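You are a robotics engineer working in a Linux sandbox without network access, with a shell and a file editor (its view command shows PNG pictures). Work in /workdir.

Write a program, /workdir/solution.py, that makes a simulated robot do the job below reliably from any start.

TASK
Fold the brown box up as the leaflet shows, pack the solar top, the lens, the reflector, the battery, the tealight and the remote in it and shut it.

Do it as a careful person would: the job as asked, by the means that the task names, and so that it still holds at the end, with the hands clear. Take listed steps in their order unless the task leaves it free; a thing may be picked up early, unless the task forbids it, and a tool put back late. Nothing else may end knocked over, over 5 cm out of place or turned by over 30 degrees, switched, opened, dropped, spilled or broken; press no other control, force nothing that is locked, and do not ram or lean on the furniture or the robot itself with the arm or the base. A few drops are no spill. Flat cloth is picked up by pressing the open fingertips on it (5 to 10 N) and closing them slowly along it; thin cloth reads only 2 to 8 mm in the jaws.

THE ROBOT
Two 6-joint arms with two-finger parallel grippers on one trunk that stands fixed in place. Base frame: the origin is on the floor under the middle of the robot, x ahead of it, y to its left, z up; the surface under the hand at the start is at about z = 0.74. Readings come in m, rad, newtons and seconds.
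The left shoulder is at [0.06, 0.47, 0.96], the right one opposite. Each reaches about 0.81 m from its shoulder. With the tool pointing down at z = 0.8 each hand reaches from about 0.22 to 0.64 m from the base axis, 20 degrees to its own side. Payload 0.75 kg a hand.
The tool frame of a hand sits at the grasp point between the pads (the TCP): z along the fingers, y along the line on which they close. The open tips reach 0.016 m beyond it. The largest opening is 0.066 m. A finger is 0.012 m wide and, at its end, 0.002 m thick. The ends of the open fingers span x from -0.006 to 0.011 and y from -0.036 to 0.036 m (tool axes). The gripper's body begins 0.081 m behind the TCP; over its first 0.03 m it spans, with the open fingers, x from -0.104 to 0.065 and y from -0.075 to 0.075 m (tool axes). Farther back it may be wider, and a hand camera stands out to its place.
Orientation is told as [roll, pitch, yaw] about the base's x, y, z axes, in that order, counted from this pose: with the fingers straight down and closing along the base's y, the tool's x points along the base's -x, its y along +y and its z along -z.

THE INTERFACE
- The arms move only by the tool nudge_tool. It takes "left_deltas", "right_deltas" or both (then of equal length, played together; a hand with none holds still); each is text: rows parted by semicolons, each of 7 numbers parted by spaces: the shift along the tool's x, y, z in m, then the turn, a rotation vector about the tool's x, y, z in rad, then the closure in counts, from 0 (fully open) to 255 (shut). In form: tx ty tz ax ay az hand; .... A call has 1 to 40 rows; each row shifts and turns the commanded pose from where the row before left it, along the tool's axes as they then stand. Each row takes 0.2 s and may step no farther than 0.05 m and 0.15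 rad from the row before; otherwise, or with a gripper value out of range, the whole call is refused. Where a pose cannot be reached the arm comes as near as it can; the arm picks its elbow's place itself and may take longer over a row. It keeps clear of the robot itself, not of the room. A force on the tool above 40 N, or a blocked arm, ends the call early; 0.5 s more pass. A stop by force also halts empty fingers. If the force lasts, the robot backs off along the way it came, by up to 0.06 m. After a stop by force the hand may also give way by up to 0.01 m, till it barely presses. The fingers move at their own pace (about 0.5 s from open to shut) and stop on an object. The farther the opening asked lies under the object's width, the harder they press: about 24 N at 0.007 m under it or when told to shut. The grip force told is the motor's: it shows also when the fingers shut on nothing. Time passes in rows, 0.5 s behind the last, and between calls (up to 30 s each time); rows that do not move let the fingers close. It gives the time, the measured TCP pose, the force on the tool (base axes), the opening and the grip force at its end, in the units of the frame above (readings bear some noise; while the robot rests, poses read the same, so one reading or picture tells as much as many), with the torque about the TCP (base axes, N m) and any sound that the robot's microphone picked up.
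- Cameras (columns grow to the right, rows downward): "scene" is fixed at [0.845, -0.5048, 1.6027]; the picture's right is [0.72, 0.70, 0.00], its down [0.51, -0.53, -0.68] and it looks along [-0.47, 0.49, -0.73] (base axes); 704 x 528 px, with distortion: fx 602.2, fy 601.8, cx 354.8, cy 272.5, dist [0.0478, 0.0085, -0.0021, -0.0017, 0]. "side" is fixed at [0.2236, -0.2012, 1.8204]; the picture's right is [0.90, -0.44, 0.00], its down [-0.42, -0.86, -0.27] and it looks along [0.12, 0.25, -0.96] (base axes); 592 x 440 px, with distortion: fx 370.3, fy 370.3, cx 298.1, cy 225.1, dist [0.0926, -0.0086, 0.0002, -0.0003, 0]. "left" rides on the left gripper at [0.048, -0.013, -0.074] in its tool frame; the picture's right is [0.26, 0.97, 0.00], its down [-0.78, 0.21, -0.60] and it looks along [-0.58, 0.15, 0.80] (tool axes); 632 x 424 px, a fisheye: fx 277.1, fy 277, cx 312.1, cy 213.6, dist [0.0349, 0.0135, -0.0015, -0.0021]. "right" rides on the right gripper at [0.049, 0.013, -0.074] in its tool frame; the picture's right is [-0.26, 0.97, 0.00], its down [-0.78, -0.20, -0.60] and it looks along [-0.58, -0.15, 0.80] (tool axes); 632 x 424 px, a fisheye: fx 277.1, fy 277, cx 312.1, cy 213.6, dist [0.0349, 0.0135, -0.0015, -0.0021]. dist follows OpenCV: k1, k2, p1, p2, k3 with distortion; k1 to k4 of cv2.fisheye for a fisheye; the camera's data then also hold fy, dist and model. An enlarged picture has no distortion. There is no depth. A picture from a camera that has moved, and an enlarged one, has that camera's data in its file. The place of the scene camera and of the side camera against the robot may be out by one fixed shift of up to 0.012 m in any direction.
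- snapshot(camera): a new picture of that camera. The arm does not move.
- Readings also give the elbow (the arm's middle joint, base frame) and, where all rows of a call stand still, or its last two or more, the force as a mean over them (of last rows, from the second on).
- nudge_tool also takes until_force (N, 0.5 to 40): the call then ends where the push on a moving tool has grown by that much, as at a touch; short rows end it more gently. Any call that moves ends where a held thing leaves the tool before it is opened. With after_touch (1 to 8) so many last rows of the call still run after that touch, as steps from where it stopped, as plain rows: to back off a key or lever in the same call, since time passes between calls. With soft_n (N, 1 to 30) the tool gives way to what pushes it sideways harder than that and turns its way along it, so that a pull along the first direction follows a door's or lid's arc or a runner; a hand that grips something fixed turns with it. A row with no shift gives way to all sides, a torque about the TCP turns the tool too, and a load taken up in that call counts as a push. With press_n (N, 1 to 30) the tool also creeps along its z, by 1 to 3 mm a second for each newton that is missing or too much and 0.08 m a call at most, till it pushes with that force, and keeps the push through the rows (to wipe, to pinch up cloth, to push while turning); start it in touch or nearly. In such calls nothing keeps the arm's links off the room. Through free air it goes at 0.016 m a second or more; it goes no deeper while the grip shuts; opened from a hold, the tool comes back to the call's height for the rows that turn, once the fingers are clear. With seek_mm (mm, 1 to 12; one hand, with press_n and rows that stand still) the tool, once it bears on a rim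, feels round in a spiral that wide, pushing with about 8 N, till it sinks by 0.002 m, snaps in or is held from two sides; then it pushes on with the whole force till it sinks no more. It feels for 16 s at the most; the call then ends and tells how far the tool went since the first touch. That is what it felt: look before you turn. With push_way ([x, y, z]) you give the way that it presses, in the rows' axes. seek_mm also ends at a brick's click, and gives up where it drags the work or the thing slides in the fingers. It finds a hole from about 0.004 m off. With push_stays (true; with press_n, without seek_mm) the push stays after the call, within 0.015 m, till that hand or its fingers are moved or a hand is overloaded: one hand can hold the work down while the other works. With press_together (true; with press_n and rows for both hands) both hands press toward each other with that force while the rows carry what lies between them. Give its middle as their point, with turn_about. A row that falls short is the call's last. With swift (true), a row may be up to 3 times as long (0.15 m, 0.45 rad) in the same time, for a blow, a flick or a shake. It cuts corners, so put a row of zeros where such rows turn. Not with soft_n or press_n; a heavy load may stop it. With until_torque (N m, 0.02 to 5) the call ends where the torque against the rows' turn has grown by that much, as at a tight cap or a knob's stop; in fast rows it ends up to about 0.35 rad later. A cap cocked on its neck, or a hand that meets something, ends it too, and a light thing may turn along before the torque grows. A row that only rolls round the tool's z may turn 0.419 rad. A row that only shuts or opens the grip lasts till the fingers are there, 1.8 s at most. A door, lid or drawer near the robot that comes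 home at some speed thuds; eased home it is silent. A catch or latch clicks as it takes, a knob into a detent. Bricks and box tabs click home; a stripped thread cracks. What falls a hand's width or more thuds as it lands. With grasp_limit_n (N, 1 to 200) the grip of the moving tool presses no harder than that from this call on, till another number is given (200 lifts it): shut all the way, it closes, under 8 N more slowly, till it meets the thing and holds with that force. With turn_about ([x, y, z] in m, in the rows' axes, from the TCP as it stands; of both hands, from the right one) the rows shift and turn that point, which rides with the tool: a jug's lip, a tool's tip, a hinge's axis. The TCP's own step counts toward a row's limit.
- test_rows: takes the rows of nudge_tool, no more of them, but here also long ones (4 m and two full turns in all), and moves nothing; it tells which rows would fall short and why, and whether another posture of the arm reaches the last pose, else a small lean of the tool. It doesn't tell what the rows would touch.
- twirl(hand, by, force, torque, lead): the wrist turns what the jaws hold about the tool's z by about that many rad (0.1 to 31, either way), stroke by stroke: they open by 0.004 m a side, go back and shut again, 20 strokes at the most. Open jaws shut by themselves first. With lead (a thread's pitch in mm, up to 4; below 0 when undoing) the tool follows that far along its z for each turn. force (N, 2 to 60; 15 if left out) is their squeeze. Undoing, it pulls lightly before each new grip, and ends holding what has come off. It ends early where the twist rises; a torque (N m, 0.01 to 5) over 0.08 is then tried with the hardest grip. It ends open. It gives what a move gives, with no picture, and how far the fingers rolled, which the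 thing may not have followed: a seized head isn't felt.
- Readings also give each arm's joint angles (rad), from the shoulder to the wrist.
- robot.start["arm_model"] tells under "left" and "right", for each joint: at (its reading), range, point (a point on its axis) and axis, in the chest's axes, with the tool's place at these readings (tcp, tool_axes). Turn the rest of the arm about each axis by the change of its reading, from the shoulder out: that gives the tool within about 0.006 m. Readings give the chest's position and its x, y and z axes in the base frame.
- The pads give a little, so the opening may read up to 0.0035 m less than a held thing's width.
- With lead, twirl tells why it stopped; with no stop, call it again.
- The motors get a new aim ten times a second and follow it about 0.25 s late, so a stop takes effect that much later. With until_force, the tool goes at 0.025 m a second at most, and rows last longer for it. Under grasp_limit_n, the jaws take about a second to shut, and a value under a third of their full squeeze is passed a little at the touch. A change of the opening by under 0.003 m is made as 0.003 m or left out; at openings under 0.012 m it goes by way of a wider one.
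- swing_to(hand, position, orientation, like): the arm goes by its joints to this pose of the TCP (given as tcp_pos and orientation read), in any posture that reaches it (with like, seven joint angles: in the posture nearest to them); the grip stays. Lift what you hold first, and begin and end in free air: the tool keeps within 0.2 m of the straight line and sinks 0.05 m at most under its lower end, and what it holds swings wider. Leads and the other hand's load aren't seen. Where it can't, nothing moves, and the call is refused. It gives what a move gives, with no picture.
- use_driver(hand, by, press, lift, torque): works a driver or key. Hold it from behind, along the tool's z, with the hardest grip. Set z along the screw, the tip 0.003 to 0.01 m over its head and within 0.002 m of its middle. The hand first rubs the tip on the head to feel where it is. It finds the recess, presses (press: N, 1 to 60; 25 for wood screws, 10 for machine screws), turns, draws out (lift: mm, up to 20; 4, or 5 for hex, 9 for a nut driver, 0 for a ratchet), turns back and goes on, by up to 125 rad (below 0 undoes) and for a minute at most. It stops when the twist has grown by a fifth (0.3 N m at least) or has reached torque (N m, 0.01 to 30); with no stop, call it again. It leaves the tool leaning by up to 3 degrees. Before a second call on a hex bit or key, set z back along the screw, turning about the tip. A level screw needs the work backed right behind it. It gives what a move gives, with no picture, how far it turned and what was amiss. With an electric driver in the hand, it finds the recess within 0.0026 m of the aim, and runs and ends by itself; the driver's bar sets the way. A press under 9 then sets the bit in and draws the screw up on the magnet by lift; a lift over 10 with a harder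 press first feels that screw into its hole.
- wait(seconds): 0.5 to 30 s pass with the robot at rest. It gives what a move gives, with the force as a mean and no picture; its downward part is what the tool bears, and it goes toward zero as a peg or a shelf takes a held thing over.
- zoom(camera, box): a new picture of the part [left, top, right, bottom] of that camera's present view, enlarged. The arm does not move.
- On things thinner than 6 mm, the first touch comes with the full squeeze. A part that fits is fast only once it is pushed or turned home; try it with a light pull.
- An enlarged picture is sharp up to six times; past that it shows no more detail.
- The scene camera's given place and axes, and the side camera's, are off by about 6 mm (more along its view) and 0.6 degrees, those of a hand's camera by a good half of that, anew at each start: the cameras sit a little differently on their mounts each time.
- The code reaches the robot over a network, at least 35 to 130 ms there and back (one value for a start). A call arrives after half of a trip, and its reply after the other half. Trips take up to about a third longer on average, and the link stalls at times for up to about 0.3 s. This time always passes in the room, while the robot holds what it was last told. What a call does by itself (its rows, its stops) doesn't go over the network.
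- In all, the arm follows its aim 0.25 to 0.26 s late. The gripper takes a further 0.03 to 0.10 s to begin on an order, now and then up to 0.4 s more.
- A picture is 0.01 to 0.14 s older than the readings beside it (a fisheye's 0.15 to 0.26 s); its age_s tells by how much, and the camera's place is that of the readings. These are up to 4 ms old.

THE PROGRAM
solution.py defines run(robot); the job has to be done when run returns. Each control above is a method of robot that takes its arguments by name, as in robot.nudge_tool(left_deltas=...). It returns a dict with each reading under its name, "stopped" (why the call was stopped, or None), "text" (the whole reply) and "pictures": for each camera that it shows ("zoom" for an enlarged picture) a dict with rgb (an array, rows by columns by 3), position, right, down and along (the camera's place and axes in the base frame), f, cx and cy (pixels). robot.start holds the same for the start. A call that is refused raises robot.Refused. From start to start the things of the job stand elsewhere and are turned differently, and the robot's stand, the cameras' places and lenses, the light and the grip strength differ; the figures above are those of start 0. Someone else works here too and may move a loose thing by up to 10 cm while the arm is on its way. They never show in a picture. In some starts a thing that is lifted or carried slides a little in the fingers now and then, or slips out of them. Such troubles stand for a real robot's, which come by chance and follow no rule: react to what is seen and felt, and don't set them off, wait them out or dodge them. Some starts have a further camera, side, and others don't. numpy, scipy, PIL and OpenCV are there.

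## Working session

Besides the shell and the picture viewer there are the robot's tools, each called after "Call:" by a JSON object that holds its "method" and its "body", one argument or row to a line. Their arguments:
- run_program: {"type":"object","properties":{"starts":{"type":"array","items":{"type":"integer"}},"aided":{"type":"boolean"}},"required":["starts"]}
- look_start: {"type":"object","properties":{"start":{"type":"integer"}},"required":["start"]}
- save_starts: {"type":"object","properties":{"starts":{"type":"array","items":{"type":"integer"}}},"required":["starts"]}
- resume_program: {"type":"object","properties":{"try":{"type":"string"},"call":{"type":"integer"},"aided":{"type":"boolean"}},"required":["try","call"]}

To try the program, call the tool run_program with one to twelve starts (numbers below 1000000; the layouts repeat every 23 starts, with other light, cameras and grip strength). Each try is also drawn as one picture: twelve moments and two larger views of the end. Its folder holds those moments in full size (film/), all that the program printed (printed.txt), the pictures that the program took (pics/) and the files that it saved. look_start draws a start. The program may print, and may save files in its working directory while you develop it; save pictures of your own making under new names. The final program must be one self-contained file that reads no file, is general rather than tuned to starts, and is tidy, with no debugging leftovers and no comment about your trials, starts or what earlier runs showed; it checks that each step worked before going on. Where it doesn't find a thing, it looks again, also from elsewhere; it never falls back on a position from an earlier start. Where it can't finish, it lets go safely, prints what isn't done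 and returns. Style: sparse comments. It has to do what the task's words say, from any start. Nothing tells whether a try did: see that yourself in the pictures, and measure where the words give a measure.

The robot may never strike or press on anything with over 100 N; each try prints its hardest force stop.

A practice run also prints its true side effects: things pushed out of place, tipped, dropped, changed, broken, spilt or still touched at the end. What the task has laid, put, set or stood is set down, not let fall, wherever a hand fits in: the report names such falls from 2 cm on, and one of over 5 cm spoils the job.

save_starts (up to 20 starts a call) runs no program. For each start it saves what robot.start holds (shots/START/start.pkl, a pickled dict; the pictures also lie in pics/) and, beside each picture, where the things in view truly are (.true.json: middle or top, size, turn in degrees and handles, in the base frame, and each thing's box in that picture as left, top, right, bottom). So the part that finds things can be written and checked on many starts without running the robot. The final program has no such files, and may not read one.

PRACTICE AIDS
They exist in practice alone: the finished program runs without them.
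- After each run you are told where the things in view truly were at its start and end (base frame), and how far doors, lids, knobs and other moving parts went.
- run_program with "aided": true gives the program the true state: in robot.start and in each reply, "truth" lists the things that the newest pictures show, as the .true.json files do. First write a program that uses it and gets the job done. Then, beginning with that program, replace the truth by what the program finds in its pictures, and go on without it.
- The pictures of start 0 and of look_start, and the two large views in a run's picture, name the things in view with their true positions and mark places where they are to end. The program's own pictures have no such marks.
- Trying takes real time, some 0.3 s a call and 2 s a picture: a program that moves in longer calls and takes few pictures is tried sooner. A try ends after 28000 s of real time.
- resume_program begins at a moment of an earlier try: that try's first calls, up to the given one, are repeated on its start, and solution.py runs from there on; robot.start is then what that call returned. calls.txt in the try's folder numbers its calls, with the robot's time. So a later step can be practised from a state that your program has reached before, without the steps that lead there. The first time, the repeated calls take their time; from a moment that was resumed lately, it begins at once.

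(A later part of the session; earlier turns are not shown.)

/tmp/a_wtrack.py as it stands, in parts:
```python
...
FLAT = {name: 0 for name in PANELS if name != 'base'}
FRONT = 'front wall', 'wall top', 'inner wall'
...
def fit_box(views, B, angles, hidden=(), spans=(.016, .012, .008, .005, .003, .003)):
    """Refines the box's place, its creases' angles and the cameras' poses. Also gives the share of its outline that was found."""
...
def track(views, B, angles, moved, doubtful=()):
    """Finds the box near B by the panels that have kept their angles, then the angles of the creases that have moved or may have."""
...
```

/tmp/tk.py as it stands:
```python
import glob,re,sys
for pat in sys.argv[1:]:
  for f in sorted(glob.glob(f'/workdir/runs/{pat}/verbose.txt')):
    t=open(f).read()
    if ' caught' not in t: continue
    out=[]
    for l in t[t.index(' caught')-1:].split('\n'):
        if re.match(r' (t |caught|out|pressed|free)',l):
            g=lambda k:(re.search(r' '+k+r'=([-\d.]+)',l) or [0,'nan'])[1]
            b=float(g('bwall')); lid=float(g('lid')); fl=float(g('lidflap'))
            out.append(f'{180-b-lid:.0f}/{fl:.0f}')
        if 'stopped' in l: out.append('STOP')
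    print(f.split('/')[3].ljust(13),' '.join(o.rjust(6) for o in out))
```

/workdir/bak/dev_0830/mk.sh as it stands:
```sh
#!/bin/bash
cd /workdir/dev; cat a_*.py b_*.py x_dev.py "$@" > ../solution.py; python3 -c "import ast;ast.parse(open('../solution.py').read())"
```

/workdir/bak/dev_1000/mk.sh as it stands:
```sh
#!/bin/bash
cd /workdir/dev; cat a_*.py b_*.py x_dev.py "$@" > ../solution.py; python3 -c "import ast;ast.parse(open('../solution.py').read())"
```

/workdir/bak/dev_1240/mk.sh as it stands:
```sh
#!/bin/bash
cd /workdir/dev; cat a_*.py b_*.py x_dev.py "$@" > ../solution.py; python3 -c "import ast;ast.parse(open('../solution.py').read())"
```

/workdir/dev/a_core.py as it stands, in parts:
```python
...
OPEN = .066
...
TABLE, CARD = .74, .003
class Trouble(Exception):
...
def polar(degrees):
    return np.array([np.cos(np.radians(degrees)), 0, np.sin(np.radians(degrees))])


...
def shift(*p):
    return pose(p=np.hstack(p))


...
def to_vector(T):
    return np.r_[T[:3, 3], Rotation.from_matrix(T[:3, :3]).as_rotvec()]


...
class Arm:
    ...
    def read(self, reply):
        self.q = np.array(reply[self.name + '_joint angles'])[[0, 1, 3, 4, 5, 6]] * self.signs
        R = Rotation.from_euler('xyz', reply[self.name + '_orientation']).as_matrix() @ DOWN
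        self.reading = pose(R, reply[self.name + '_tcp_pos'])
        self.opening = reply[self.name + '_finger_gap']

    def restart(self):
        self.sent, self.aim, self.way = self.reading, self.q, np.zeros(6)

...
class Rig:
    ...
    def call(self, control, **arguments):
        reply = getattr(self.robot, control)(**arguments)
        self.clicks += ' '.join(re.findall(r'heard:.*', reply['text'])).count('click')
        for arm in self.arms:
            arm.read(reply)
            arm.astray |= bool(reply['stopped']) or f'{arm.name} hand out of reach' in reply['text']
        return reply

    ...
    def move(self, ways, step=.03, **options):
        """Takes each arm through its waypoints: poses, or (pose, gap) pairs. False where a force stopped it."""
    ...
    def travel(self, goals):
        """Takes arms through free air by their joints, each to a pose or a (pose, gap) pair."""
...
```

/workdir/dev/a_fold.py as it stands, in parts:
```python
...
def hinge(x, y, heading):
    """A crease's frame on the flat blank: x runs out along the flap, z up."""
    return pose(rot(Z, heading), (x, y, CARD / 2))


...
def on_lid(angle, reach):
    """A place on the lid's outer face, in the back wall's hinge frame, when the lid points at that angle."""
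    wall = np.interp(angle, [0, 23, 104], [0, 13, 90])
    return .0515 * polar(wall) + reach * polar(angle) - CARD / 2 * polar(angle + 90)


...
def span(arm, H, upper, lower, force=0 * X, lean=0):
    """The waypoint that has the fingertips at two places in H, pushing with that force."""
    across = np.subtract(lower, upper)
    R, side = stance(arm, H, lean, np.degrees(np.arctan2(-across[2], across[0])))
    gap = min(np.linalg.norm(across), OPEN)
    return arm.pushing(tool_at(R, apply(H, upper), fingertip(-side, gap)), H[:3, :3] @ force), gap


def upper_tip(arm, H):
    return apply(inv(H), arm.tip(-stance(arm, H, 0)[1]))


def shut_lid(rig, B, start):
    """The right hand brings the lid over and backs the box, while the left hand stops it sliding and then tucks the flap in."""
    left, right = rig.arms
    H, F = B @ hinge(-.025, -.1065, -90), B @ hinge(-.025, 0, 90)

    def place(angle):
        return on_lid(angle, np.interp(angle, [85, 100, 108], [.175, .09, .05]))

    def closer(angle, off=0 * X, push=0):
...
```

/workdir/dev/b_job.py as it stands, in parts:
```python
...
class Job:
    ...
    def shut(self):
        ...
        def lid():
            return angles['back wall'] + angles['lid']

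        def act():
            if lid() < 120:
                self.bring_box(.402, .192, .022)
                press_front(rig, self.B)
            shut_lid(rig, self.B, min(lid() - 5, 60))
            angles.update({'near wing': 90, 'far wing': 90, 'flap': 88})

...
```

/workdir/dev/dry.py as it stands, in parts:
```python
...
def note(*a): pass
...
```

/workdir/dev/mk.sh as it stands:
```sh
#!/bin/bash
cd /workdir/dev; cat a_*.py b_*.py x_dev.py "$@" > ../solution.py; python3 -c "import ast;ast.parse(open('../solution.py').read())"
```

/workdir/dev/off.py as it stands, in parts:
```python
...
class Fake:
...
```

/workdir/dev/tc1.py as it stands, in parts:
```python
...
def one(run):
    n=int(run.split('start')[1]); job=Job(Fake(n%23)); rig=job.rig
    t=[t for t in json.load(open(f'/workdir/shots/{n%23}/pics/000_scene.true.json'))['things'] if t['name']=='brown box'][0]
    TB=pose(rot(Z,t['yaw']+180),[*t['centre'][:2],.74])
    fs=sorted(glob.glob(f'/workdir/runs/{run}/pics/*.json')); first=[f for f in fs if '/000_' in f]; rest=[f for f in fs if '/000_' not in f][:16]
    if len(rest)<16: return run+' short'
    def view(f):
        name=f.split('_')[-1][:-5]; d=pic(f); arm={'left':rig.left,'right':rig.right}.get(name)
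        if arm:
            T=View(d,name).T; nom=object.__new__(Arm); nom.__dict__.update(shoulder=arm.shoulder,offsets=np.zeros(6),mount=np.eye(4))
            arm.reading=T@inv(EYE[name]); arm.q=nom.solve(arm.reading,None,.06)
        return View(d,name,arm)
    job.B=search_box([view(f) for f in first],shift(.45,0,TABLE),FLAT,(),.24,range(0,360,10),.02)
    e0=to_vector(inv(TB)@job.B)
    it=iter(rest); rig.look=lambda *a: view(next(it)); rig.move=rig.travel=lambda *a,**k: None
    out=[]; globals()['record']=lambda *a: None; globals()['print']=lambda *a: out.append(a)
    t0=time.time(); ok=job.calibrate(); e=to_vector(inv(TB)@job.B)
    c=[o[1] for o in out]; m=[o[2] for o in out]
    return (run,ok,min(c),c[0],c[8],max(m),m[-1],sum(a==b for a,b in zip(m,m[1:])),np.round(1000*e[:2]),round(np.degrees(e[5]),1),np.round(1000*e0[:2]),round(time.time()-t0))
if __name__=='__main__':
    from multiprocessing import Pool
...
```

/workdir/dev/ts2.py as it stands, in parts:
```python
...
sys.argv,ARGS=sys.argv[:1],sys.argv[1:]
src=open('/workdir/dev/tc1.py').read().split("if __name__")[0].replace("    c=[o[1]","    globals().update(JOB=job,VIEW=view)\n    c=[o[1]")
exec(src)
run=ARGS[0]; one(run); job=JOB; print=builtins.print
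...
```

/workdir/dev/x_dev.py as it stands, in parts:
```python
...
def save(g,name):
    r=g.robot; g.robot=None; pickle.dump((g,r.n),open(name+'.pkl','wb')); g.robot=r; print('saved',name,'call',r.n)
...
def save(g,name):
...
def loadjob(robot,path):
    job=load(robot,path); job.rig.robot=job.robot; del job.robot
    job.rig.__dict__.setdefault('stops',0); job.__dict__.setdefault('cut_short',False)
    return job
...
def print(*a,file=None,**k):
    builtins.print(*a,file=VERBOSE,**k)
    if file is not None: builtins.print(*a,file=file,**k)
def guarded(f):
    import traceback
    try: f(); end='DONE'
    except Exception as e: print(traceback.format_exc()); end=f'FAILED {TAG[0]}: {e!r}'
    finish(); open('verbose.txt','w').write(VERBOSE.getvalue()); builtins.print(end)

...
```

```bash
cd /workdir/dev; cp ../bak/final_1835.py ../solution.py; python3 /tmp/tk.py '086*' '083*'; ls ../runs/087_start138/pics | grep png | tr '\n' ' '; cat logs.py; grep -A32 ' caught' ../runs/086_start53/verbose.txt | cut -c1-200 | head -20
```

```text
086_start106   30/61  28/61  27/70  27/84  28/97 26/101 22/100 17/100  13/98  11/93 nan/91 nan/87 -0/nan
086_start122   30/58  28/58  27/69  28/86  28/99 27/102 22/105 17/103 14/102 11/101  10/91 nan/88  0/nan
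086_start129   31/59  28/60  28/69  28/85  28/95 26/100 23/102  17/98  13/96  10/94 nan/91 nan/88 -0/nan
086_start132   29/57  28/57  26/66  27/85  27/99 26/104 22/106 17/105 13/104 10/103   9/91 nan/87 -1/nan
086_start53    29/60  29/60  28/70  28/86  28/98 27/105 22/105 18/103 14/101  10/99  10/91 nan/88  0/nan
086_start57    30/59  29/59  27/69  27/79  27/93 26/103 23/104 18/103 14/102  10/98 nan/91 nan/87 -0/nan
086_start61    30/58  28/58  27/68  28/80  28/97 26/101 22/102 18/101  13/98  11/94 nan/91 nan/87 -0/nan
086_start68    30/58  28/60  27/67  27/82  28/95 26/100 22/102 17/101  13/97  10/92   9/91 nan/87 -0/nan
083_start132   25/57  23/57  23/66  23/82  23/96 23/102 21/104 17/102  13/98  10/96   9/91 nan/87 -1/nan
000_left.png 000_right.png 000_scene.png 000_side.png 010_left.png 013_left.png 018_left.png 021_left.png 025_left.png 029_left.png 033_left.png 036_left.png 042_right.png 046_right.png 050_right.png 053_right.png 057_right.png 061_right.png 065_right.png 068_right.png 074_left.png 075_right.png 088_left.png 089_right.png 104_left.png 105_right.png 137_left.png 138_right.png 150_left.png 151_right.png 179_left.png 180_right.png 191_left.png 192_right.png 237_left.png 238_right.png 248_left.png 249_right.png 289_left.png 290_right.png 299_left.png 300_right.png 343_left.png 344_right.png 384_left.png 385_right.png 396_left.png 397_right.png 419_left.png 420_right.png 466_left.png 467_right.png 475_left.png 476_right.png 486_left.png 487_right.png 490_left.png 494_left.png 498_left.png 504_left.png 510_left.png 522_left.png 527_left.png 538_left.png 543_left.png 557_left.png 562_left.png 570_left.png 573_left.png 579_left.png 589_left.png 594_left.png 600_left.png 601_right.png 610_left.png 611_right.png 640_left.png 641_right.png 681_left.png 682_right.png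 711_left.png 712_right.png 751_left.png 752_right.png 790_left.png 791_right.png 813_left.png 814_right.png 817_left.png 818_right.png 856_left.png 857_right.png 860_left.png 861_right.png 889_left.png 890_right.png exec(open('/workdir/dev/off.py').read())
print=builtins.print
def getlog(r): return pickle.load(open(f'/workdir/runs/{r}/log.pkl','rb'))
def mkview(d):
    v=object.__new__(View); v.__dict__.update({k:d[k] for k in d if k!='png'}); v.rgb=cv2.imdecode(d['png'],1); v.read_colours(); return v
def tbox(e): t=e['truth']['brown box']; return pose(rot(Z,t['yaw']+180),[*t['centre'][:2],.74])
def tangles(e):
    A={n:0 for n in HINGES}
    for n,t in e['truth'].items():
        if 'now' in t and n.startswith('brown box'): A[partname(n)]=t['now']
    return A
def sheet(ims,path,cols=3,scale=1):
    ims=[cv2.resize(i,None,fx=scale,fy=scale,interpolation=cv2.INTER_AREA) for i in ims]
    while len(ims)%cols: ims.append(ims[0]*0)
    cv2.imwrite(path,np.vstack([np.hstack(ims[i:i+cols]) for i in range(0,len(ims),cols)])[...,::-1])
RUNS=['050_start0','051_start0','052_start14','052_start17','052_start20','053_start8','053_start14','053_start15','053_start17','053_start20']

def overlay(v,B,A):
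    im=v.rgb.copy(); p,m,o,f=contour(v,panel_poses(B,A)); miss,st,bl=find_edges(v,p,m,f,.003)
    for uv,ff,s_,b in zip(v.project(p),f,st,bl): cv2.circle(im,tuple(np.round(uv*8).astype(int)),9,(90,90,255) if b else ((0,255,0) if ff else (0,255,255)) if s_>.3 else (255,0,0),-1,cv2.LINE_AA,3)
    return im
 caught [ 1.7 -1.7  2.5] walltop=88.6 bwall=90.5 Nlidwing=94.1 lidflap=60.3 lid=60.7 [0.417, 0.193] 179.0
 t 28 55 [ 0.  -0.1] [ 1.6 -2.4] gap 45 46 walltop=88.6 innerwall=90.5 bwall=90.5 Nlidwing=94.1 lidflap=60.2 lid=60.8 [0.417, 0.193] 179.0
 t 28 72 [ 0.1 -1.6] [-1.3 -2.9] gap 42 43 walltop=88.6 innerwall=90.5 bwall=88.8 Nlidwing=94.1 lidflap=69.9 lid=63.6 [0.417, 0.193] 179.0
 t 28 87 [-1.1  0.7] [-2.5 -2. ] gap 38 40 walltop=88.6 innerwall=90.5 bwall=88.7 Nlidwing=94.1 lidflap=86.1 lid=63.3 [0.417, 0.193] 179.0
 t 28 98 [-0.9 -0.9] [-0.7 -2.9] gap 35 35 walltop=88.6 innerwall=90.6 bwall=86.6 Nlidwing=94.1 lidflap=97.5 lid=65.5 [0.417, 0.193] 179.0
 t 26 105 [-2.   1.4] [-0.9 -2.9] gap 33 32 walltop=88.6 innerwall=90.6 bwall=85.6 Nlidwing=94.1 lidflap=105.1 lid=67.7 [0.418, 0.193] 178.0
 t 22 105 [-1.7 -0.1] [-0.8 -3.2] gap 33 32 fwall=89.4 walltop=88.6 innerwall=90.6 bwall=85.4 lidflap=105.3 lid=72.1 [0.417, 0.194] 178.0
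 t 17 104 [-0.8  0.5] [-0.6 -2.7] gap 33 32 fwall=89.4 walltop=88.6 innerwall=90.6 bwall=85.8 lidflap=102.8 lid=76.5 [0.417, 0.193] 178.0
 t 13 103 [1.  0.1] [-0.4 -3.2] gap 34 32 fwall=89.4 walltop=88.6 innerwall=90.6 bwall=86.3 lidflap=100.7 lid=80.0 [0.417, 0.193] 178.0
 t 10 101 [ 0.2 -0.6] [-0.7 -1.8] gap 34 33 fwall=89.4 walltop=88.6 innerwall=90.6 bwall=86.7 lidflap=99.0 lid=82.8 [0.417, 0.192] 178.0
 out fwall=89.4 walltop=88.6 innerwall=90.6 bwall=86.7 lidflap=90.9 lid=83.4 [0.417, 0.192] 178.0
 pressed fwall=89.4 walltop=88.6 innerwall=90.6 bwall=87.5 lidflap=87.7 [0.417, 0.192] 178.0
 off fwall=89.4 walltop=88.6 innerwall=90.6 bwall=87.5 lidflap=87.4 lid=92.3 [0.417, 0.192] 178.0
 eased fwall=89.4 walltop=88.6 innerwall=90.6 bwall=87.5 lidflap=87.3 lid=92.3 [0.417, 0.192] 178.0
 free walltop=88.6 bwall=87.5 Nlidwing=94.1 lid=92.3 Flidwing=98.3 [0.417, 0.192] 178.0
 q81 [-5 5 0.2] fwall=100/89 walltop=88/89 innerwall=92/91 bwall=90/0 lid=90/92 flap=73/87 Nfear=86/90 @0.412,0.198,-2
```

```bash
cd /workdir/dev; cat a_wtrack.py
```

```text
ENDS = {-1: 'near', 1: 'far'}


class Panel:
    """A flat part of the box. Its corners and its crease (a point on it and the way out from it) are told on the flat blank."""

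    def __init__(self, parent, crease, out, corners):
        self.parent, self.pivot, self.axis = parent, np.array([*crease, CARD / 2]), np.cross(out, Z)
        a = np.array([[x, y, CARD / 2] for x, y in corners])
        b = np.roll(a, -1, 0)
        lengths = np.linalg.norm(b - a, axis=1)
        self.outward = np.cross(b - a, Z) / lengths[:, None] * np.sign(np.cross(a, b)[:, 2].sum())
        self.bounds = (self.outward * a).sum(1)
        marks = [(i, (k + .5) / n) for i, n in enumerate((lengths / .007).astype(int)) for k in range(n)]
        self.rim = np.array([a[i] + t * (b[i] - a[i]) for i, t in marks])
        self.rim_outward = self.outward[[i for i, _ in marks]]


def box_panels():
    def strip(x0, y0, x1, y1):
        return [(x0, y0), (x1, y1), (-x1, y1), (-x0, y0)]

    panels = {'base': Panel(None, (0, 0), X, strip(.1015, -.1065, .1015, .1065)),
              'front wall': Panel('base', (0, .1065), Y, strip(.101, .1065, .101, .1575)),
              'wall top': Panel('front wall', (0, .1575), Y, strip(.098, .1575, .098, .1645)),
              'inner wall': Panel('wall top', (0, .1645), Y, strip(.098, .1645, .0945, .2135)),
              'back wall': Panel('base', (0, -.1065), -Y, strip(.101, -.1065, .101, -.158)),
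              'lid': Panel('back wall', (0, -.158), -Y, strip(.097, -.158, .097, -.3605)),
              'flap': Panel('lid', (0, -.3605), -Y, strip(.091, -.3605, .08, -.403))}
    side = [(.1015, -.103), (.1515, -.103), (.1515, .103), (.1015, .103)]
    ear = [(.1045, .103), (.15, .103), (.15, .141), (.14, .161), (.1045, .161)]
    wing = [(.098, -.164), (.113, -.1715), (.122, -.182), (.139, -.21), (.139, -.337), (.098, -.353)]
    for sx, end in ENDS.items():
        panels[f'{end} side'] = Panel('base', (sx * .1015, 0), sx * X, np.multiply(side, [sx, 1]))
        panels[f'{end} wing'] = Panel('lid', (sx * .098, 0), sx * X, np.multiply(wing, [sx, 1]))
        for sy, wall in (1, 'front'), (-1, 'back'):
            panels[f'{end} {wall} ear'] = Panel(f'{end} side', (0, sy * .103), sy * Y, np.multiply(ear, [sx, sy]))
    return panels


PANELS = box_panels()
FLAT = {name: 0 for name in PANELS if name != 'base'}
FRONT = 'front wall', 'wall top', 'inner wall'
CUT_FLAT, CUT_UP = .3, .7


def lineage(name):
    return [name, *lineage(PANELS[name].parent)] if name else []


def panel_poses(B, angles):
    poses = {None: B}
    for name, panel in PANELS.items():
        poses[name] = poses[panel.parent] @ turn(panel.axis, angles.get(name, 0), panel.pivot)
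    return [poses[name] for name in PANELS]


def first_hit(poses, eye, points, owners):
    """For rays from the eye to points: the share of the way at which each meets a panel other than its owner, and which."""
    shares = np.full((len(poses), len(points)), np.inf)
    for i, (T, panel) in enumerate(zip(poses, PANELS.values())):
        start, ways = (eye - T[:3, 3]) @ T[:3, :3], (points - eye) @ T[:3, :3]
        share = (CARD / 2 - start[2]) / ways[:, 2]
        hit = np.all((start + share[:, None] * ways) @ panel.outward.T < panel.bounds + .0005, 1) & (owners != i)
        shares[i, hit] = share[hit]
    return shares.min(0), shares.argmin(0)


def contour(view, poses, hidden=()):
    """The box's edges in view: points, the way out across each, its panel, and whether the table lies behind it."""
    eye, parts = view.T[:3, 3], []
    for i, (T, (name, panel)) in enumerate(zip(poses, PANELS.items())):
        if not set(hidden) & set(lineage(name)):
            rim, outward, up = apply(T, panel.rim), panel.rim_outward @ T[:3, :3].T, T[:3, 2]
            up = up * np.sign((eye - T[:3, 3]) @ up)
            across = np.cross(np.cross(up, outward), rim - eye)
            across *= np.sign((across * outward).sum(1))[:, None] / np.linalg.norm(across, axis=1)[:, None]
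            cut = (across @ up < 0)[:, None] * (CUT_FLAT if up[2] > .7 else CUT_UP)
            parts.append((rim + CARD * (.5 - cut) * up, across, np.full(len(rim), i)))
    points, across, owners = map(np.concatenate, zip(*parts))
    seen = first_hit(poses, eye, points, owners)[0] > .985
    share, behind = first_hit(poses, eye, points + .004 * across, owners)
    normals = np.array([T[:3, 2] for T in poses])
    free = np.isinf(share)
    distinct = (share > 1.03) & (abs((normals[owners] * normals[behind]).sum(1)) < .85)
    keep = seen & (free | distinct) & view.inside(view.project(points), 8)
    return points[keep], across[keep], owners[keep], free[keep]


def find_edges(view, points, across, free, span):
    """How far out from each point the nearest fitting edge lies, its strength up to 1, and whether a finger hides the place."""
    s = np.arange(-span - .002, span + .00201, .0005)
    uv = view.project(points)
    line = uv[:, None] + s[None, :, None] * (view.project(points + .001 * across) - uv)[:, None] / .001
    brown, light, card = sample(view.brown, line), sample(view.light, line), sample(view.card, line)
    inner, outer = np.s_[:, 2:-6], np.s_[:, 6:-2]
    drop = (brown[inner] - brown[outer]) / .2 * np.clip(-2 * card[:, 8:], 0, 1)
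    step = abs(light[inner] - light[outer]) / (light[inner] + light[outer]) / .15 * np.clip(2 * card[:, 8:], 0, 1)
    strength = np.where(free[:, None], drop, step) * np.clip(2 * card[:, :-8], 0, 1)
    s = s[4:-4]
    weights = strength ** 2 * (abs(s - s[(strength * (1 - .5 * (s / span) ** 2)).argmax(1)][:, None]) < .0016) * (strength > 0) + 1e-9
    blind = (sample(view.dark, line).max(1) > .5)
    return weights @ s / weights.sum(1), np.minimum(strength.max(1), 1), blind


def agreement(views, B, angles, hidden):
    """How well the pictures show the edges that the box would have."""
    poses, total = panel_poses(B, angles), 0
    for view in views:
        points, across, _, free = contour(view, poses, hidden)
        _, strength, blind = find_edges(view, points, across, free, .002)
        astray = sample(view.card, view.project(points - .004 * across)) < -.5
        total += ((strength - .35 - astray) * ~blind).sum()
    return total


def search_box(views, B, angles, hidden, reach, turns, step=.015):
    """The place near B at which card lies inside the box's outline and table outside it."""
    shifts = np.arange(-reach, reach + 1e-6, step)
    shifts = np.stack(np.meshgrid(shifts, shifts, [0]), -1).reshape(-1, 1, 3)
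    scores = np.zeros((len(turns), len(shifts)))
    for view in views:
        points, across, _, free = contour(view, panel_poses(B, angles), hidden)
        points, across = points[free][::2], across[free][::2]
        card = cv2.GaussianBlur(view.card, (0, 0), 2)
        for i, degrees in enumerate(turns):
            for side in -1, 1:
                uv = view.project(apply(turn(Z, degrees, B[:3, 3]), points + side * .8 * step * across) + shifts)
                scores[i] -= side * (sample(card, uv) * view.inside(uv)).sum(1)
    i, k = np.unravel_index(scores.argmax(), scores.shape)
    return shift(shifts[k, 0]) @ turn(Z, turns[i], B[:3, 3]) @ B


def fit_box(views, B, angles, hidden=(), spans=(.016, .012, .008, .005, .003, .003)):
    """Refines the box's place, its creases' angles and the cameras' poses. Also gives the share of its outline that was found."""
    names, angles = list(PANELS), dict(angles)
    moved_by = np.array([[crease in lineage(name) for crease in names[1:]] for name in names])
    spread = np.r_[.05, .05, .3, [.001 if name in FRONT[1:] else .05 for name in names[1:]], np.tile([.0012] * 3 + [.004] * 3, len(views))]
    total, first = np.zeros(len(spread)), [view.T for view in views]
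    for span in spans:
        poses, rows, misses, weights, found = panel_poses(B, angles), [], [], [], []
        for k, view in enumerate(views):
            points, across, owners, free = contour(view, poses, hidden)
            miss, strength, blind = find_edges(view, points, across, free, span)

            def turning(axis, about):
                return (np.cross(axis, points - about) * across).sum(1)

            creases = [turning(T[:3, :3] @ panel.axis, apply(T, panel.pivot)) for T, panel in zip(poses, PANELS.values())][1:]
            cameras = np.zeros((len(points), 6 * len(views)))
            cameras[:, 6 * k:6 * k + 6] = -np.c_[across, np.cross(points - view.T[:3, 3], across)]
            rows.append(np.c_[across[:, :2], turning(Z, B[:3, 3]), np.transpose(creases) * moved_by[owners], cameras])
            misses.append(miss)
            weights.append(np.where(strength > .3, strength, 0) * np.where(free, 1, .4))
            found.append(((strength > .3) & (abs(miss) < .002))[free & ~blind])
        J, miss, weight, step = np.vstack(rows), np.concatenate(misses), np.concatenate(weights), 0 * total
        noise = max(span / 4, .001)
        for _ in range(4):
            weighted = J.T * weight / (noise ** 2 + (miss - J @ step) ** 2)
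            step = np.linalg.solve(weighted @ J + np.diag(spread ** -2), weighted @ miss - total / spread ** 2)
        total += step
        B = shift(*step[:2], 0) @ turn(Z, np.degrees(step[2]), B[:3, 3]) @ B
        angles = {name: angles[name] + np.degrees(change) for name, change in zip(names[1:], step[3:])}
        for view, T, error in zip(views, first, total[len(names) + 2:].reshape(-1, 6)):
            view.T = shift(T[:3, 3]) @ from_vector(error) @ pose(T[:3, :3])
    found = np.concatenate(found)
    return B, angles, found.sum() / max(len(found), 60)


def shapes(crease, moved):
    """The ways in which a crease, and those that go with it, may stand."""
    if crease == 'front wall':
        ways = [(a, 0, 0) for a in range(0, 40, 3)] + [(a, b, b * .6) for a in range(20, 70, 8) for b in range(15, 90, 15)] + [(90, 88, 92)]
        return [dict(zip(FRONT, way)) for way in ways]
    if crease == 'back wall':
        return [{crease: a, 'lid': b} for a in (0, 5, 10, 20, 30, 40, 50, 60, 70, 80, 88) for b in range(-10, 93, 6) if b < a + 15]
    return [{crease: a} for a in range(-45 * ('ear' in crease), 40 if PANELS[crease].parent in moved else 115, 4)]


def track(views, B, angles, moved, doubtful=()):
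    """Finds the box near B by the panels that have kept their angles, then the angles of the creases that have moved or may have."""
    B = search_box(views, B, angles, moved, .12, range(-30, 31, 5))
    B, angles, _ = fit_box(views, B, angles, moved)
    creases, guesses = [*moved, *doubtful], [angles]
    for i, crease in enumerate(creases):
        options = [{**guess, **shape} for guess in guesses for shape in [{}] + shapes(crease, moved)]
        options.sort(key=lambda option: -agreement(views, B, option, moved[i + 1:]))
        rivals = [option for option in options if abs(option[creases[0]] - options[0][creases[0]]) > 30]
        guesses = options[:1] + rivals[:i + 1 < len(moved)]
    return fit_box(views, B, guesses[0], spans=(.005, .004, .003, .003))
```

```bash
cd /workdir/dev; cat > ts3.py <<'E'
# offline: calibrate from an unaided run's pictures and track its last surveys
import sys
sys.argv,ARGS=sys.argv[:1],sys.argv[1:]
src=open('/workdir/dev/tc1.py').read().split("if __name__")[0].replace("    c=[o[1]","    globals().update(JOB=job,VIEW=view)\n    c=[o[1]")
exec(src)
run=ARGS[0]; builtins.print(one(run)); job=JOB; print=builtins.print
np.set_printoptions(precision=4)
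P=f'/workdir/runs/{run}/pics/'
A=dict(FLAT); A.update({k:90 for k in A if 'side' in k or 'ear' in k.split()[-1] or k in FRONT}); A.update({'near wing':96,'far wing':98,'flap':58,'back wall':0,'lid':0})
B=shift(.41,.19,TABLE)
def V(*n): return [VIEW(glob.glob(P+f'{k}_*.json')[0]) for k in n]
for n,moved in (((790,791),['flap']),((813,814,817,818),['back wall']),((856,857,860,861),['back wall','flap'])):
    B,A,q=track(V(*n),B,A,moved); print(n,round(q,2),B[:2,3],np.degrees(to_vector(B)[5]).round(1),{k:round(v) for k,v in A.items()})
    if n[0]==813:
        job.B,job.angles=B,dict(A); job.rig.robot.n=755; 
        for k in ('look','move','travel'): job.rig.__dict__.pop(k,None)
        r=job.rig.robot; job.rig.robot=None
        class G: robot=r
        save(job,'/workdir/runs/087_start138/c755',G)
    for k in n:
        b,a,q=fit_box(V(k),B,A,spans=(.008,.005,.003,.003)); print('   ',k,round(q,2),b[:2,3])
for a in job.rig.arms: print(a.name,a.offsets,to_vector(a.mount))
E
time python3 ts3.py 087_start138; cat off.py
```

```text
('087_start138', True, 107, 166, 131, np.float64(0.79), np.float64(0.62), np.int64(0), array([-2.,  1.]), np.float64(-0.5), array([-0.,  1.]), 7)
(790, 791) 0.87 [0.408  0.2058] -0.2 {'front wall': 89, 'wall top': 90, 'inner wall': 90, 'back wall': -1, 'lid': 1, 'flap': 55, 'near side': 90, 'near wing': 99, 'near front ear': 91, 'near back ear': 87, 'far side': 89, 'far wing': 98, 'far front ear': 93, 'far back ear': 86}
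    790 0.88 [0.4074 0.2062]
    791 0.9 [0.4082 0.2061]
(813, 814, 817, 818) 0.71 [0.409  0.2079] 0.4 {'front wall': 90, 'wall top': 90, 'inner wall': 90, 'back wall': 31, 'lid': 17, 'flap': 60, 'near side': 89, 'near wing': 99, 'near front ear': 87, 'near back ear': 88, 'far side': 90, 'far wing': 100, 'far front ear': 95, 'far back ear': 86}
    813 0.9 [0.4091 0.2082]
    814 0.88 [0.4085 0.2064]
    817 0.9 [0.4084 0.209 ]
    818 0.71 [0.4091 0.2074]
(856, 857, 860, 861) 0.89 [0.4136 0.2087] -1.7 {'front wall': 89, 'wall top': 90, 'inner wall': 90, 'back wall': 88, 'lid': 81, 'flap': 79, 'near side': 93, 'near wing': 98, 'near front ear': 85, 'near back ear': 87, 'far side': 87, 'far wing': 100, 'far front ear': 96, 'far back ear': 79}
    856 0.97 [0.413  0.2085]
    857 0.54 [0.4134 0.2152]
    860 0.95 [0.4133 0.2085]
    861 0.82 [0.4153 0.209 ]
left [-0.0113  0.0057  0.0018  0.0496  0.0014  0.0193] [-0.0012 -0.0038  0.0014 -0.001   0.0007 -0.0002]
right [-0.0089 -0.0065  0.0077  0.0178  0.0076 -0.0054] [-0.0003  0.0038 -0.0013  0.0011  0.001  -0.0002]
import glob
src=''.join(open(f).read() for f in sorted(glob.glob('/workdir/dev/[ab]_*.py')))+open('/workdir/dev/x_dev.py').read()
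exec(src)
np.set_printoptions(precision=3)
def start(s): return pickle.load(open(f'/workdir/shots/{s}/start.pkl','rb'))
class Fake:
    def __init__(s,n): s.start=start(n); s.Refused=Exception
def dist(arm,T): return np.linalg.norm(T[:3,3]-HAND*T[:3,2]-arm.shoulder)
real	0m17.592s
user	0m16.987s
sys	0m0.273s
```

```bash
cd /workdir/dev; python3 - <<'E'
s=open('a_fold.py').read()
i=s.index('def shut_lid(')
new='''def shut_lid(rig, B, lid):
    """The right hand brings the lid over and backs the box, while the left hand stops it sliding and then tucks the flap in."""
    left, right = rig.arms
    H, F = B @ hinge(-.025, -.1065, -90), B @ hinge(-.025, 0, 90)
    angle, top = (148, max(182 - lid, 13)) if lid > 154 else (min(lid - 5, 60), 28)

    def place(angle):
        return on_lid(angle, np.interp(angle, [85, 100, 108], [.175, .09, .05]))

    def closer(angle, off=0 * X, push=0):
        force = polar(angle + 90) * np.interp(angle, [60, 85, 108, 115], [0, 1, 3.5, 7]) - push * X
        across = polar(np.interp(angle, [100, 120], [-45, -38])) * np.interp(angle, [108, 125], [1e-4, OPEN])
        if angle > 142:
            across = [.002, 0, .036] - place(angle)
        return span(right, H, place(angle) + off, place(angle) + across + off, force, 10)

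    def backstop(y, z, push=0):
        return span(left, F, [y, 0, z], [y, 0, z] + 1e-4 * polar(-45), -push * X)

    def on_top(rise):
        return [-.1065, 0, .0515] + .181 * polar(rise) + CARD / 2 * polar(rise + 90)

    def on_flap(rise, fold):
        return [-.1065, 0, .0515] + .2025 * polar(rise) + .028 * polar(rise - fold) + CARD / 2 * polar(rise - fold + 90)

    def pressing(rise, off=0 * X, push=0):
        return span(left, F, on_top(rise) + off, on_top(rise) + off + .058 * polar(-22), -push * Z)

    def go(ways, step):
        if not rig.move(ways, step=step):
            raise Trouble('the lid is jammed')

    rig.travel({left: backstop(.135, .11), right: closer(angle, .09 * X + .05 * Z)})
    go({left: [backstop(.12, .04), backstop(.111, .038)], right: [closer(angle, .03 * X), closer(angle)]}, .012)
    bias = 0 * X
    for goal in [goal for goal in (65, 85, 100, 110, 125, 135, 142, 148, 148) if goal >= angle]:
        angles = np.linspace(angle, goal, 4)[1:]
        go({right: [closer(a, bias) for a in angles], left: [backstop(.11, .038, np.interp(a, [70, 115, 147], [0, 5, 0])) for a in angles]}, .008)
        angle = goal
        miss = upper_tip(right, H) - place(angle)
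        bias = bias - .6 * miss
        note(rig, f' a {angle} e {1000*miss[[0,2]]} left {1000*upper_tip(left, F)[[0,2]]}', 'wall|lid|inner')
    wide = .064 * polar(8)
    go({left: [backstop(.17, .045), backstop(.17, .21), span(left, F, on_top(46), on_top(46) + wide)]}, .02)
    go({left: [span(left, F, on_top(rise), on_top(rise) + wide, -Z) for rise in (top + 8, top + 1)]}, .008)
    lead = on_top(top + 1) - upper_tip(left, F)
    note(rig, f' caught {1000*lead}', 'wall|lid|inner')
    for tucked in TUCKS:
        steps = [(top, fold) for fold in (55, 72, 87, 98)] + [(min(rise, top), tucked) for rise in (26, 22, 17, 13)] + [(10, tucked - 2)]
        for rise, fold in steps:
            force = polar(rise - fold - 90) * np.interp(fold, [58, 104], [0, 8]) - 3 * Z
            go({left: [span(left, F, on_top(rise) + lead, on_flap(rise, fold) + lead, force)], right: [closer(angle, bias, -force[0])]}, .005)
            slip, miss = upper_tip(left, F) - on_top(rise), upper_tip(right, H) - place(angle)
            lead, bias = lead - .6 * slip, bias - .6 * miss * X
            note(rig, f' t {rise} {fold} {1000*slip[[0,2]]} {1000*miss[[0,2]]} gap {1000*left.gap:.0f} {1000*left.opening:.0f}', 'wall|lid|inner')
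        go({left: [pressing(9, lead, 3), pressing(7, lead, 3)], right: [closer(angle, bias)]}, .005)
        note(rig, f' out {1000*(upper_tip(left, F)-on_top(7))[[0,2]]} F {rig.robot.last["left_ft_force"]}', 'wall|lid|inner')
        if upper_tip(left, F)[2] < on_top(9.3)[2]:
            break
        top = 13
        go({left: [pressing(top, lead)]}, .005)
    else:
        raise Trouble('the flap stays on the wall')
    go({left: [pressing(0, lead, 3)], right: [closer(angle, bias, 2)]}, .004)
    note(rig, ' pressed', 'wall|lid|inner')
    rig.call('wait', seconds=5)
    rig.move({right: [closer(angle, .015 * X), closer(angle, .05 * X + .08 * Z)]}, step=.008)
    note(rig, ' off', 'wall|lid|inner')
    rig.move({left: [pressing(3)]}, step=.004)
    note(rig, ' eased', 'wall|lid|inner')
    rig.move({left: [shift(0, .1, .15) @ left.goal]})
    note(rig, ' free', 'wall|lid|inner')
'''
open('a_fold.py','w').write(s[:i]+'TUCKS = 104, 114, 122\n\n\n'+new)
s=open('b_job.py').read()
s=s.replace("shut_lid(rig, self.B, min(lid() - 5, 60))","shut_lid(rig, self.B, lid())")
open('b_job.py','w').write(s)
E
cat > x49.py <<'E'
def adopt(robot,path):
    job=loadjob(robot,path)
    for a in job.rig.arms: a.read(robot.start); a.restart(); a.astray=True
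    return job
def run(robot):
    def f():
        job=adopt(robot,'087_start138/c755')
        job.shut()
    guarded(f)
E
cat dry.py | head -60; python3 - <<'E'
exec(open('/workdir/dev/logs.py').read())
job=loadjob(Fake(0),'087_start138/c755'); print(job.B,job.angles,job.__dict__.keys(),job.rig.__dict__.keys(),job.rig.left.__dict__.keys())
E
```

```text
"""dry.py START [dx dy dyaw] : whole job with ideal arms; reports small margins"""
import sys,io,contextlib,json
exec(open("/workdir/dev/off.py").read())
from scipy.spatial import cKDTree
def boxpts(lo,hi,h=.012):
    ax=[np.linspace(a,b,max(2,int((b-a)/h)+1)) for a,b in zip(lo,hi)]
    P=np.stack(np.meshgrid(*ax),-1).reshape(-1,3)
    return P[np.any(np.isclose(P,lo)|np.isclose(P,hi),1)]
def hand(arm,gap):
    s=-1 if arm.name=='left' else 1
    body=[boxpts((-.02,-.076,-.1),(.02,.076,-.072)),boxpts((-.034,-.04,-.19),(.034,.04,-.095)),boxpts((.039,s*.013-.014,-.097),(.065,s*.013+.014,-.074)),boxpts((-.104,-.026,-.14),(-.03,.026,-.085))]
    f=[]
    for t in np.linspace(.12,1.3,10):
        u=min(t,1); z=.016-.065*t
        for sg in (1,-1):
            for x in np.linspace(.001-.028*u,.011+.018*u,4):
                for y in (gap/2+.008*u,gap/2+.002+.025*u): f.append((x,sg*y,z))
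    return np.vstack(body),np.array(f)
ROWS=[]; real={}; MODE=['']
op=Arm.pushing
def pushing(s,T,F,point=fingertip()):
    A=op(s,T,F,point); real[s.name,tuple(np.round(A[:3,3],5))]=T; return A
Arm.pushing=pushing
def check(g,travel):
    pts={}; row={}
    for a in g.arms:
        T=real.get((a.name,tuple(np.round(a.goal[:3,3],5))),a.goal); q=a.solve(T,a.aim); a.q=a.aim if q is None else q; a.opening=a.gap
        b,f=hand(a,a.gap); b=apply(T,b); f=apply(T,f); P=np.vstack([b,f]); pts[a]=P
        n=a.name[0]
        row[n+'.reach']=.603-dist(a,a.goal),.02; row[n+'.joint']=min((a.aim-JOINT_LOW).min(),(JOINT_HIGH-a.aim).min()),.12; row[n+'.q4']=a.aim[4],.2
        row[n+'.bodyz']=b[:,2].min()-.74,.015; low=P[P[:,2]<.85]
        if travel and a in travel: row[n+'.travelz']=P[:,2].min()-.74,.068
        C=apply(a.goal,np.vstack(hand(a,a.gap))); row[n+'.keep']=np.maximum(C[:,0]-.172,C[:,2]-.83).min(),.03
        if TAG[0] not in ITEMS and not JOB.packed:
            P2=np.vstack([P,apply(T,hand_points(a.gap))])
            row[n+'.items']=clearance(P2,[(pose(rot(Z,TR[k]['yaw']),[*TR[k]['centre'][:2],.74]),i.length,i.width,i.height+.005) for k,i in ITEMS.items()]),.015
        P=P[P[:,1]<.16]
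        if len(P): row[n+'.leaflet']=(.60+.6*(P[:,2]-.74)-P[:,0]).min(),.03
    for a,o in (g.arms,g.arms[::-1]):
        q=a.aim+a.offsets; rise=UPPER_BEND-q[1]; e=a.shoulder+UPPER_ARM*np.array([np.cos(rise)*np.cos(q[0]),np.cos(rise)*np.sin(q[0]),np.sin(rise)])
        T=a.goal; L=np.linspace(T[:3,3]-HAND*T[:3,2],e,31)
        row[('travel' if travel else '')+a.name[0]+'.fore']=cKDTree(pts[o]).query(L)[0].min()-.035,.045
    row['travelhands' if travel else 'hands']=cKDTree(pts[g.left]).query(pts[g.right])[0].min(),.025
    ROWS.append(row)
def play(g,plan,**k):
    travel=sys._getframe(1).f_code.co_name=='travel'; n=max(map(len,plan.values()))
    for i in range(n):
        for a,rows in plan.items(): a.aim,a.gap=rows[i]
        if travel or i==n-1: check(g,travel and list(plan))
    g.robot.n+=1+n//40; return True
Rig.play=play
Rig.call=lambda g,c,**k: {'stopped':None}
Rig.look=lambda *a,**k: None
Rig.settle=lambda *a,**k: None
def swing(g,arm,T): arm.q=arm.aim=arm.reach(T)
Rig.swing=swing
def flush():
    keys=sorted({k for r in ROWS for k in r}); bad=[]
    for k in keys:
        v=min(r[k] for r in ROWS if k in r)
[[ 1.    -0.008  0.     0.409]
 [ 0.008  1.     0.     0.208]
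 [ 0.     0.     1.     0.74 ]
 [ 0.     0.     0.     1.   ]] {'front wall': np.float64(90.49638753194908), 'wall top': np.float64(89.99795911352076), 'inner wall': np.float64(90.0001253903956), 'back wall': np.float64(31.32950000966184), 'lid': np.float64(16.857518930633468), 'flap': np.float64(60.102412104432695), 'near side': np.float64(89.47352645893363), 'near wing': np.float64(98.89527810293686), 'near front ear': np.float64(86.73986637303943), 'near back ear': np.float64(87.79182396440456), 'far side': np.float64(90.06018575124831), 'far wing': np.float64(100.0849232807496), 'far front ear': np.float64(95.14013970529143), 'far back ear': np.float64(86.01690781164328)} dict_keys(['rig', 'B', 'angles', 'seen', 'packed', 'holding', 'cut_short']) dict_keys(['robot', 'clicks', 'stops', 'left', 'right', 'arms']) dict_keys(['name', 'shoulder', 'signs', 'offsets', 'mount', 'eye', 'gap', 'trim', 'kept_off', 'astray', 'q', 'reading', 'opening', 'sent', 'aim', 'way', 'first_eye'])
```

```bash
cd /workdir/dev; ./mk.sh x49.py
```

```text
(no output)
```

Call:
{"method": "resume_program", "body": {
  "try": "087_start138",
  "call": 755,
  "aided": true
}}

```text
start 138: the program ran to its end; ended at 1734 s after 43 calls; force stops 1, the hardest at 40 N; side effects: none; picture: runs/089_start138/film.png
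truly, at the start (base frame, m): brown box middle [0.43, -0.061, 0.741], turned 153.0 degrees; solar top middle [0.338, 0.207, 0.75], turned 3.0 degrees; brown box inside top [0.429, -0.063, 0.743], turned 153.0 degrees; lens middle [0.348, 0.302, 0.751], turned -2.0 degrees; reflector middle [0.427, 0.265, 0.752], turned -17.0 degrees; battery middle [0.442, 0.379, 0.748], turned 27.0 degrees; tealight middle [0.549, 0.189, 0.753], turned -6.0 degrees; remote middle [0.527, 0.342, 0.748], turned 18.0 degrees; brown box right side middle [0.317, -0.003, 0.741], turned to 0.0 degrees (shut 90.0, open 0.0); brown box right back ear middle [0.256, -0.12, 0.741], turned to 0.0 degrees (shut 90.0, open 0.0); brown box right front ear middle [0.378, 0.115, 0.741], turned to -0.0 degrees (shut 90.0, open 0.0); brown box back wall middle [0.369, -0.179, 0.741], turned to -0.0 degrees (shut 90.0, open 0.0); brown box front wall middle [0.491, 0.056, 0.741], turned to -0.0 degrees (shut 90.0, open 0.0); brown box wall top middle [0.504, 0.082, 0.741], turned to -0.0 degrees (shut 90.0, open 0.0); stock carton middle [0.485, 0.695, 0.765], turned -91.0 degrees; brown box right lid wing middle [0.205, -0.24, 0.741], turned to 0.0 degrees (shut 90.0, open 0.0)
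truly, at the end (base frame, m): brown box middle [0.409, 0.206, 0.741], turned 178.0 degrees; solar top middle [0.447, 0.14, 0.753], turned -6.0 degrees; lens middle [0.367, 0.14, 0.754], turned -36.0 degrees; reflector middle [0.45, 0.194, 0.755], turned -34.0 degrees; battery middle [0.37, 0.206, 0.751], turned 88.0 degrees; tealight middle [0.374, 0.259, 0.756], turned -37.0 degrees; remote middle [0.451, 0.258, 0.751], turned -90.0 degrees; brown box right side middle [0.308, 0.209, 0.767], turned to 89.8 degrees (shut 90.0, open 0.0); brown box right lid wing middle [0.314, 0.205, 0.772], turned to 95.8 degrees (shut 90.0, open 0.0); brown box wall top middle [0.412, 0.31, 0.793], turned to 88.2 degrees (shut 90.0, open 0.0); brown box lid flap middle [0.412, 0.301, 0.771], turned to 87.1 degrees (shut 90.0, open 0.0); brown box inner wall middle [0.412, 0.306, 0.768], turned to 91.0 degrees (shut 90.0, open 0.0); brown box lid middle [0.409, 0.199, 0.792], turned to 92.6 degrees (shut 90.0, open 0.0); brown box front wall middle [0.412, 0.313, 0.767], turned to 89.4 degrees (shut 90.0, open 0.0); brown box right back ear middle [0.333, 0.105, 0.767], turned to 89.5 degrees (shut 90.0, open 0.0); brown box left front ear middle [0.485, 0.307, 0.767], turned to 89.6 degrees (shut 90.0, open 0.0)
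truly, parts that move: brown box right side turns from 90 (shut) to 0 (open) degrees: 0 at the start, 0 to 152.9 on the way, 89.8 at the end; brown box right back ear turns from 90 (shut) to 0 (open) degrees: 0 at the start, -52.5 to 152.3 on the way, 89.5 at the end; brown box right front ear turns from 90 (shut) to 0 (open) degrees: -0 at the start, -52.5 to 152.8 on the way, 89.6 at the end; brown box back wall turns from 90 (shut) to 0 (open) degrees: -0 at the start, -3.1 to 90.5 on the way, 87.6 at the end; brown box front wall turns from 90 (shut) to 0 (open) degrees: -0 at the start, -0.1 to 90.5 on the way, 89.4 at the end; brown box wall top turns from 90 (shut) to 0 (open) degrees: -0 at the start, -0 to 98.3 on the way, 88.2 at the end; brown box right lid wing turns from 90 (shut) to 0 (open) degrees: 0 at the start, 0 to 172 on the way, 95.8 at the end; brown box left lid wing turns from 90 (shut) to 0 (open) degrees: 0 at the start, 0 to 171.8 on the way, 98.3 at the end
DONE
```

```bash
cd /workdir; cut -c1-230 runs/089_start138/verbose.txt | grep -v '^TEXT' | sed 's/fwall=[0-9.]* //;s/innerwall=[0-9.]* //;s/walltop=[0-9.]* //'
```

```text
## shutting the lid 0 call 755
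shutting the lid TEXT 756 nudge_tool left joints allow a turn about the tool's z of: [2.618, -3.491]
resync left [-0.  0. -0.  0. -0. -0.]
 re-pressed [0.409, 0.205] -180.0
resync right [-0. -0.  0.  0.  0. -0.]
 a 65 e [ 0.6 -0.8] left [110.1  37.5] lidflap=55.7 Nlidwing=95.8 lid=10.8 [0.409, 0.205] -180.0
 a 85 e [-2.1  0.6] left [108.2  37.7] lidflap=55.7 Nlidwing=95.8 lid=13.8 [0.409, 0.205] -180.0
 a 100 e [-1.5  0.2] left [105.9  38. ] lidflap=55.6 Nlidwing=95.8 lid=16.0 [0.409, 0.205] -180.0
 a 110 e [-0.9  1. ] left [106.   37.9] Nlidwing=95.8 lid=21.0 bwall=90.5 [0.409, 0.205] -180.0
 a 125 e [-2.7  1.9] left [108.6  37.6] lid=33.6 bwall=90.5 [0.408, 0.207] 180.0
 a 135 e [ 0.9 -2.4] left [109.8  36.4] lid=43.4 bwall=90.5 [0.408, 0.207] 180.0
 a 142 e [-0.2 -3.9] left [110.2  36.1] lid=52.5 bwall=90.5 [0.408, 0.207] 180.0
 a 148 e [ 1.  -3.9] left [111.8  35.7] lid=57.1 bwall=90.5 [0.409, 0.209] 179.0
 a 148 e [ 1.1 -3.8] left [111.8  35.7] lid=57.0 bwall=90.5 [0.409, 0.209] 179.0
 caught [-1.3  0.1 -0.9] lidflap=55.6 Nlidwing=95.8 lid=59.5 bwall=90.5 [0.409, 0.209] 179.0
 t 28 55 [ 2.1 -3.2] [ 1.6 -5.5] gap 45 45 lidflap=58.9 Nlidwing=95.8 lid=62.1 bwall=90.1 [0.409, 0.21] 179.0
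 t 28 72 [-0.4 -2.6] [-2.1 -3. ] gap 42 42 lidflap=65.0 Nlidwing=95.8 lid=68.2 bwall=85.0 [0.409, 0.208] 179.0
 t 28 87 [-2.  -0.9] [-1.9 -2.8] gap 38 40 lidflap=82.1 Nlidwing=95.8 lid=68.3 bwall=84.4 [0.409, 0.209] 179.0
 t 28 98 [-3.7 -0.1] [-1.5 -4.2] gap 35 37 lidflap=93.2 Nlidwing=95.8 lid=68.2 bwall=84.3 [0.409, 0.208] 179.0
 t 26 104 [-1.8  1.8] [-1.4 -3.6] gap 33 34 lidflap=96.0 Nlidwing=95.8 lid=69.2 bwall=84.5 [0.409, 0.208] 179.0
 t 22 104 [-2.   0.3] [-1.6 -3. ] gap 33 34 lidflap=97.4 lid=72.4 bwall=85.2 [0.409, 0.207] 179.0
 t 17 104 [-1.5  1. ] [-1.5 -3.5] gap 33 34 lidflap=97.0 lid=76.5 bwall=85.8 [0.409, 0.206] 179.0
 t 13 104 [ 0.3 -0.1] [-0.2 -5.6] gap 33 34 lidflap=91.1 lid=80.3 bwall=86.4 [0.409, 0.205] 179.0
 t 10 102 [-0.6  0. ] [-0.2 -5.7] gap 34 34 lidflap=90.9 lid=83.0 bwall=86.7 [0.409, 0.204] 179.0
 out [ 5.3 -1.2] F [2.8, -1.2, 4.5] lidflap=90.7 bwall=87.0 [0.409, 0.206] 178.0
 pressed lidflap=87.5 bwall=87.5 [0.409, 0.206] 178.0
 off lidflap=87.2 lid=92.4 bwall=87.6 [0.409, 0.206] 178.0
 eased lidflap=87.1 lid=92.6 bwall=87.6 [0.409, 0.206] 178.0
 free Nlidwing=95.8 lid=92.6 bwall=87.6 Flidwing=98.3 [0.409, 0.206] 178.0
 q83 [-1 3 0.4] fwall=91/89 walltop=90/88 innerwall=90/91 bwall=89/0 lid=90/93 flap=79/87 Nside=91/90 Nwing=90/96 Nfear=86/90 Ffear=100/0 @0.408,0.209,-2
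```

```bash
cd /workdir/dev; cat > x50.py <<'E'
def adopt(robot,path):
    job=loadjob(robot,path)
    for a in job.rig.arms: a.read(robot.start); a.restart(); a.astray=True
    return job
TUCKS=98,116,124
def run(robot):
    def f():
        job=adopt(robot,'087_start138/c755')
        job.shut()
    guarded(f)
E
./mk.sh x50.py; cat > /tmp/sv.sh <<'E'
cut -c1-230 /workdir/runs/$1/verbose.txt | grep -v '^TEXT' | sed 's/fwall=[0-9.]* //;s/innerwall=[0-9.]* //;s/walltop=[0-9.]* //;s/.lidwing=[0-9.]* //g'
E
chmod +x /tmp/sv.sh
```

```text
(no output)
```

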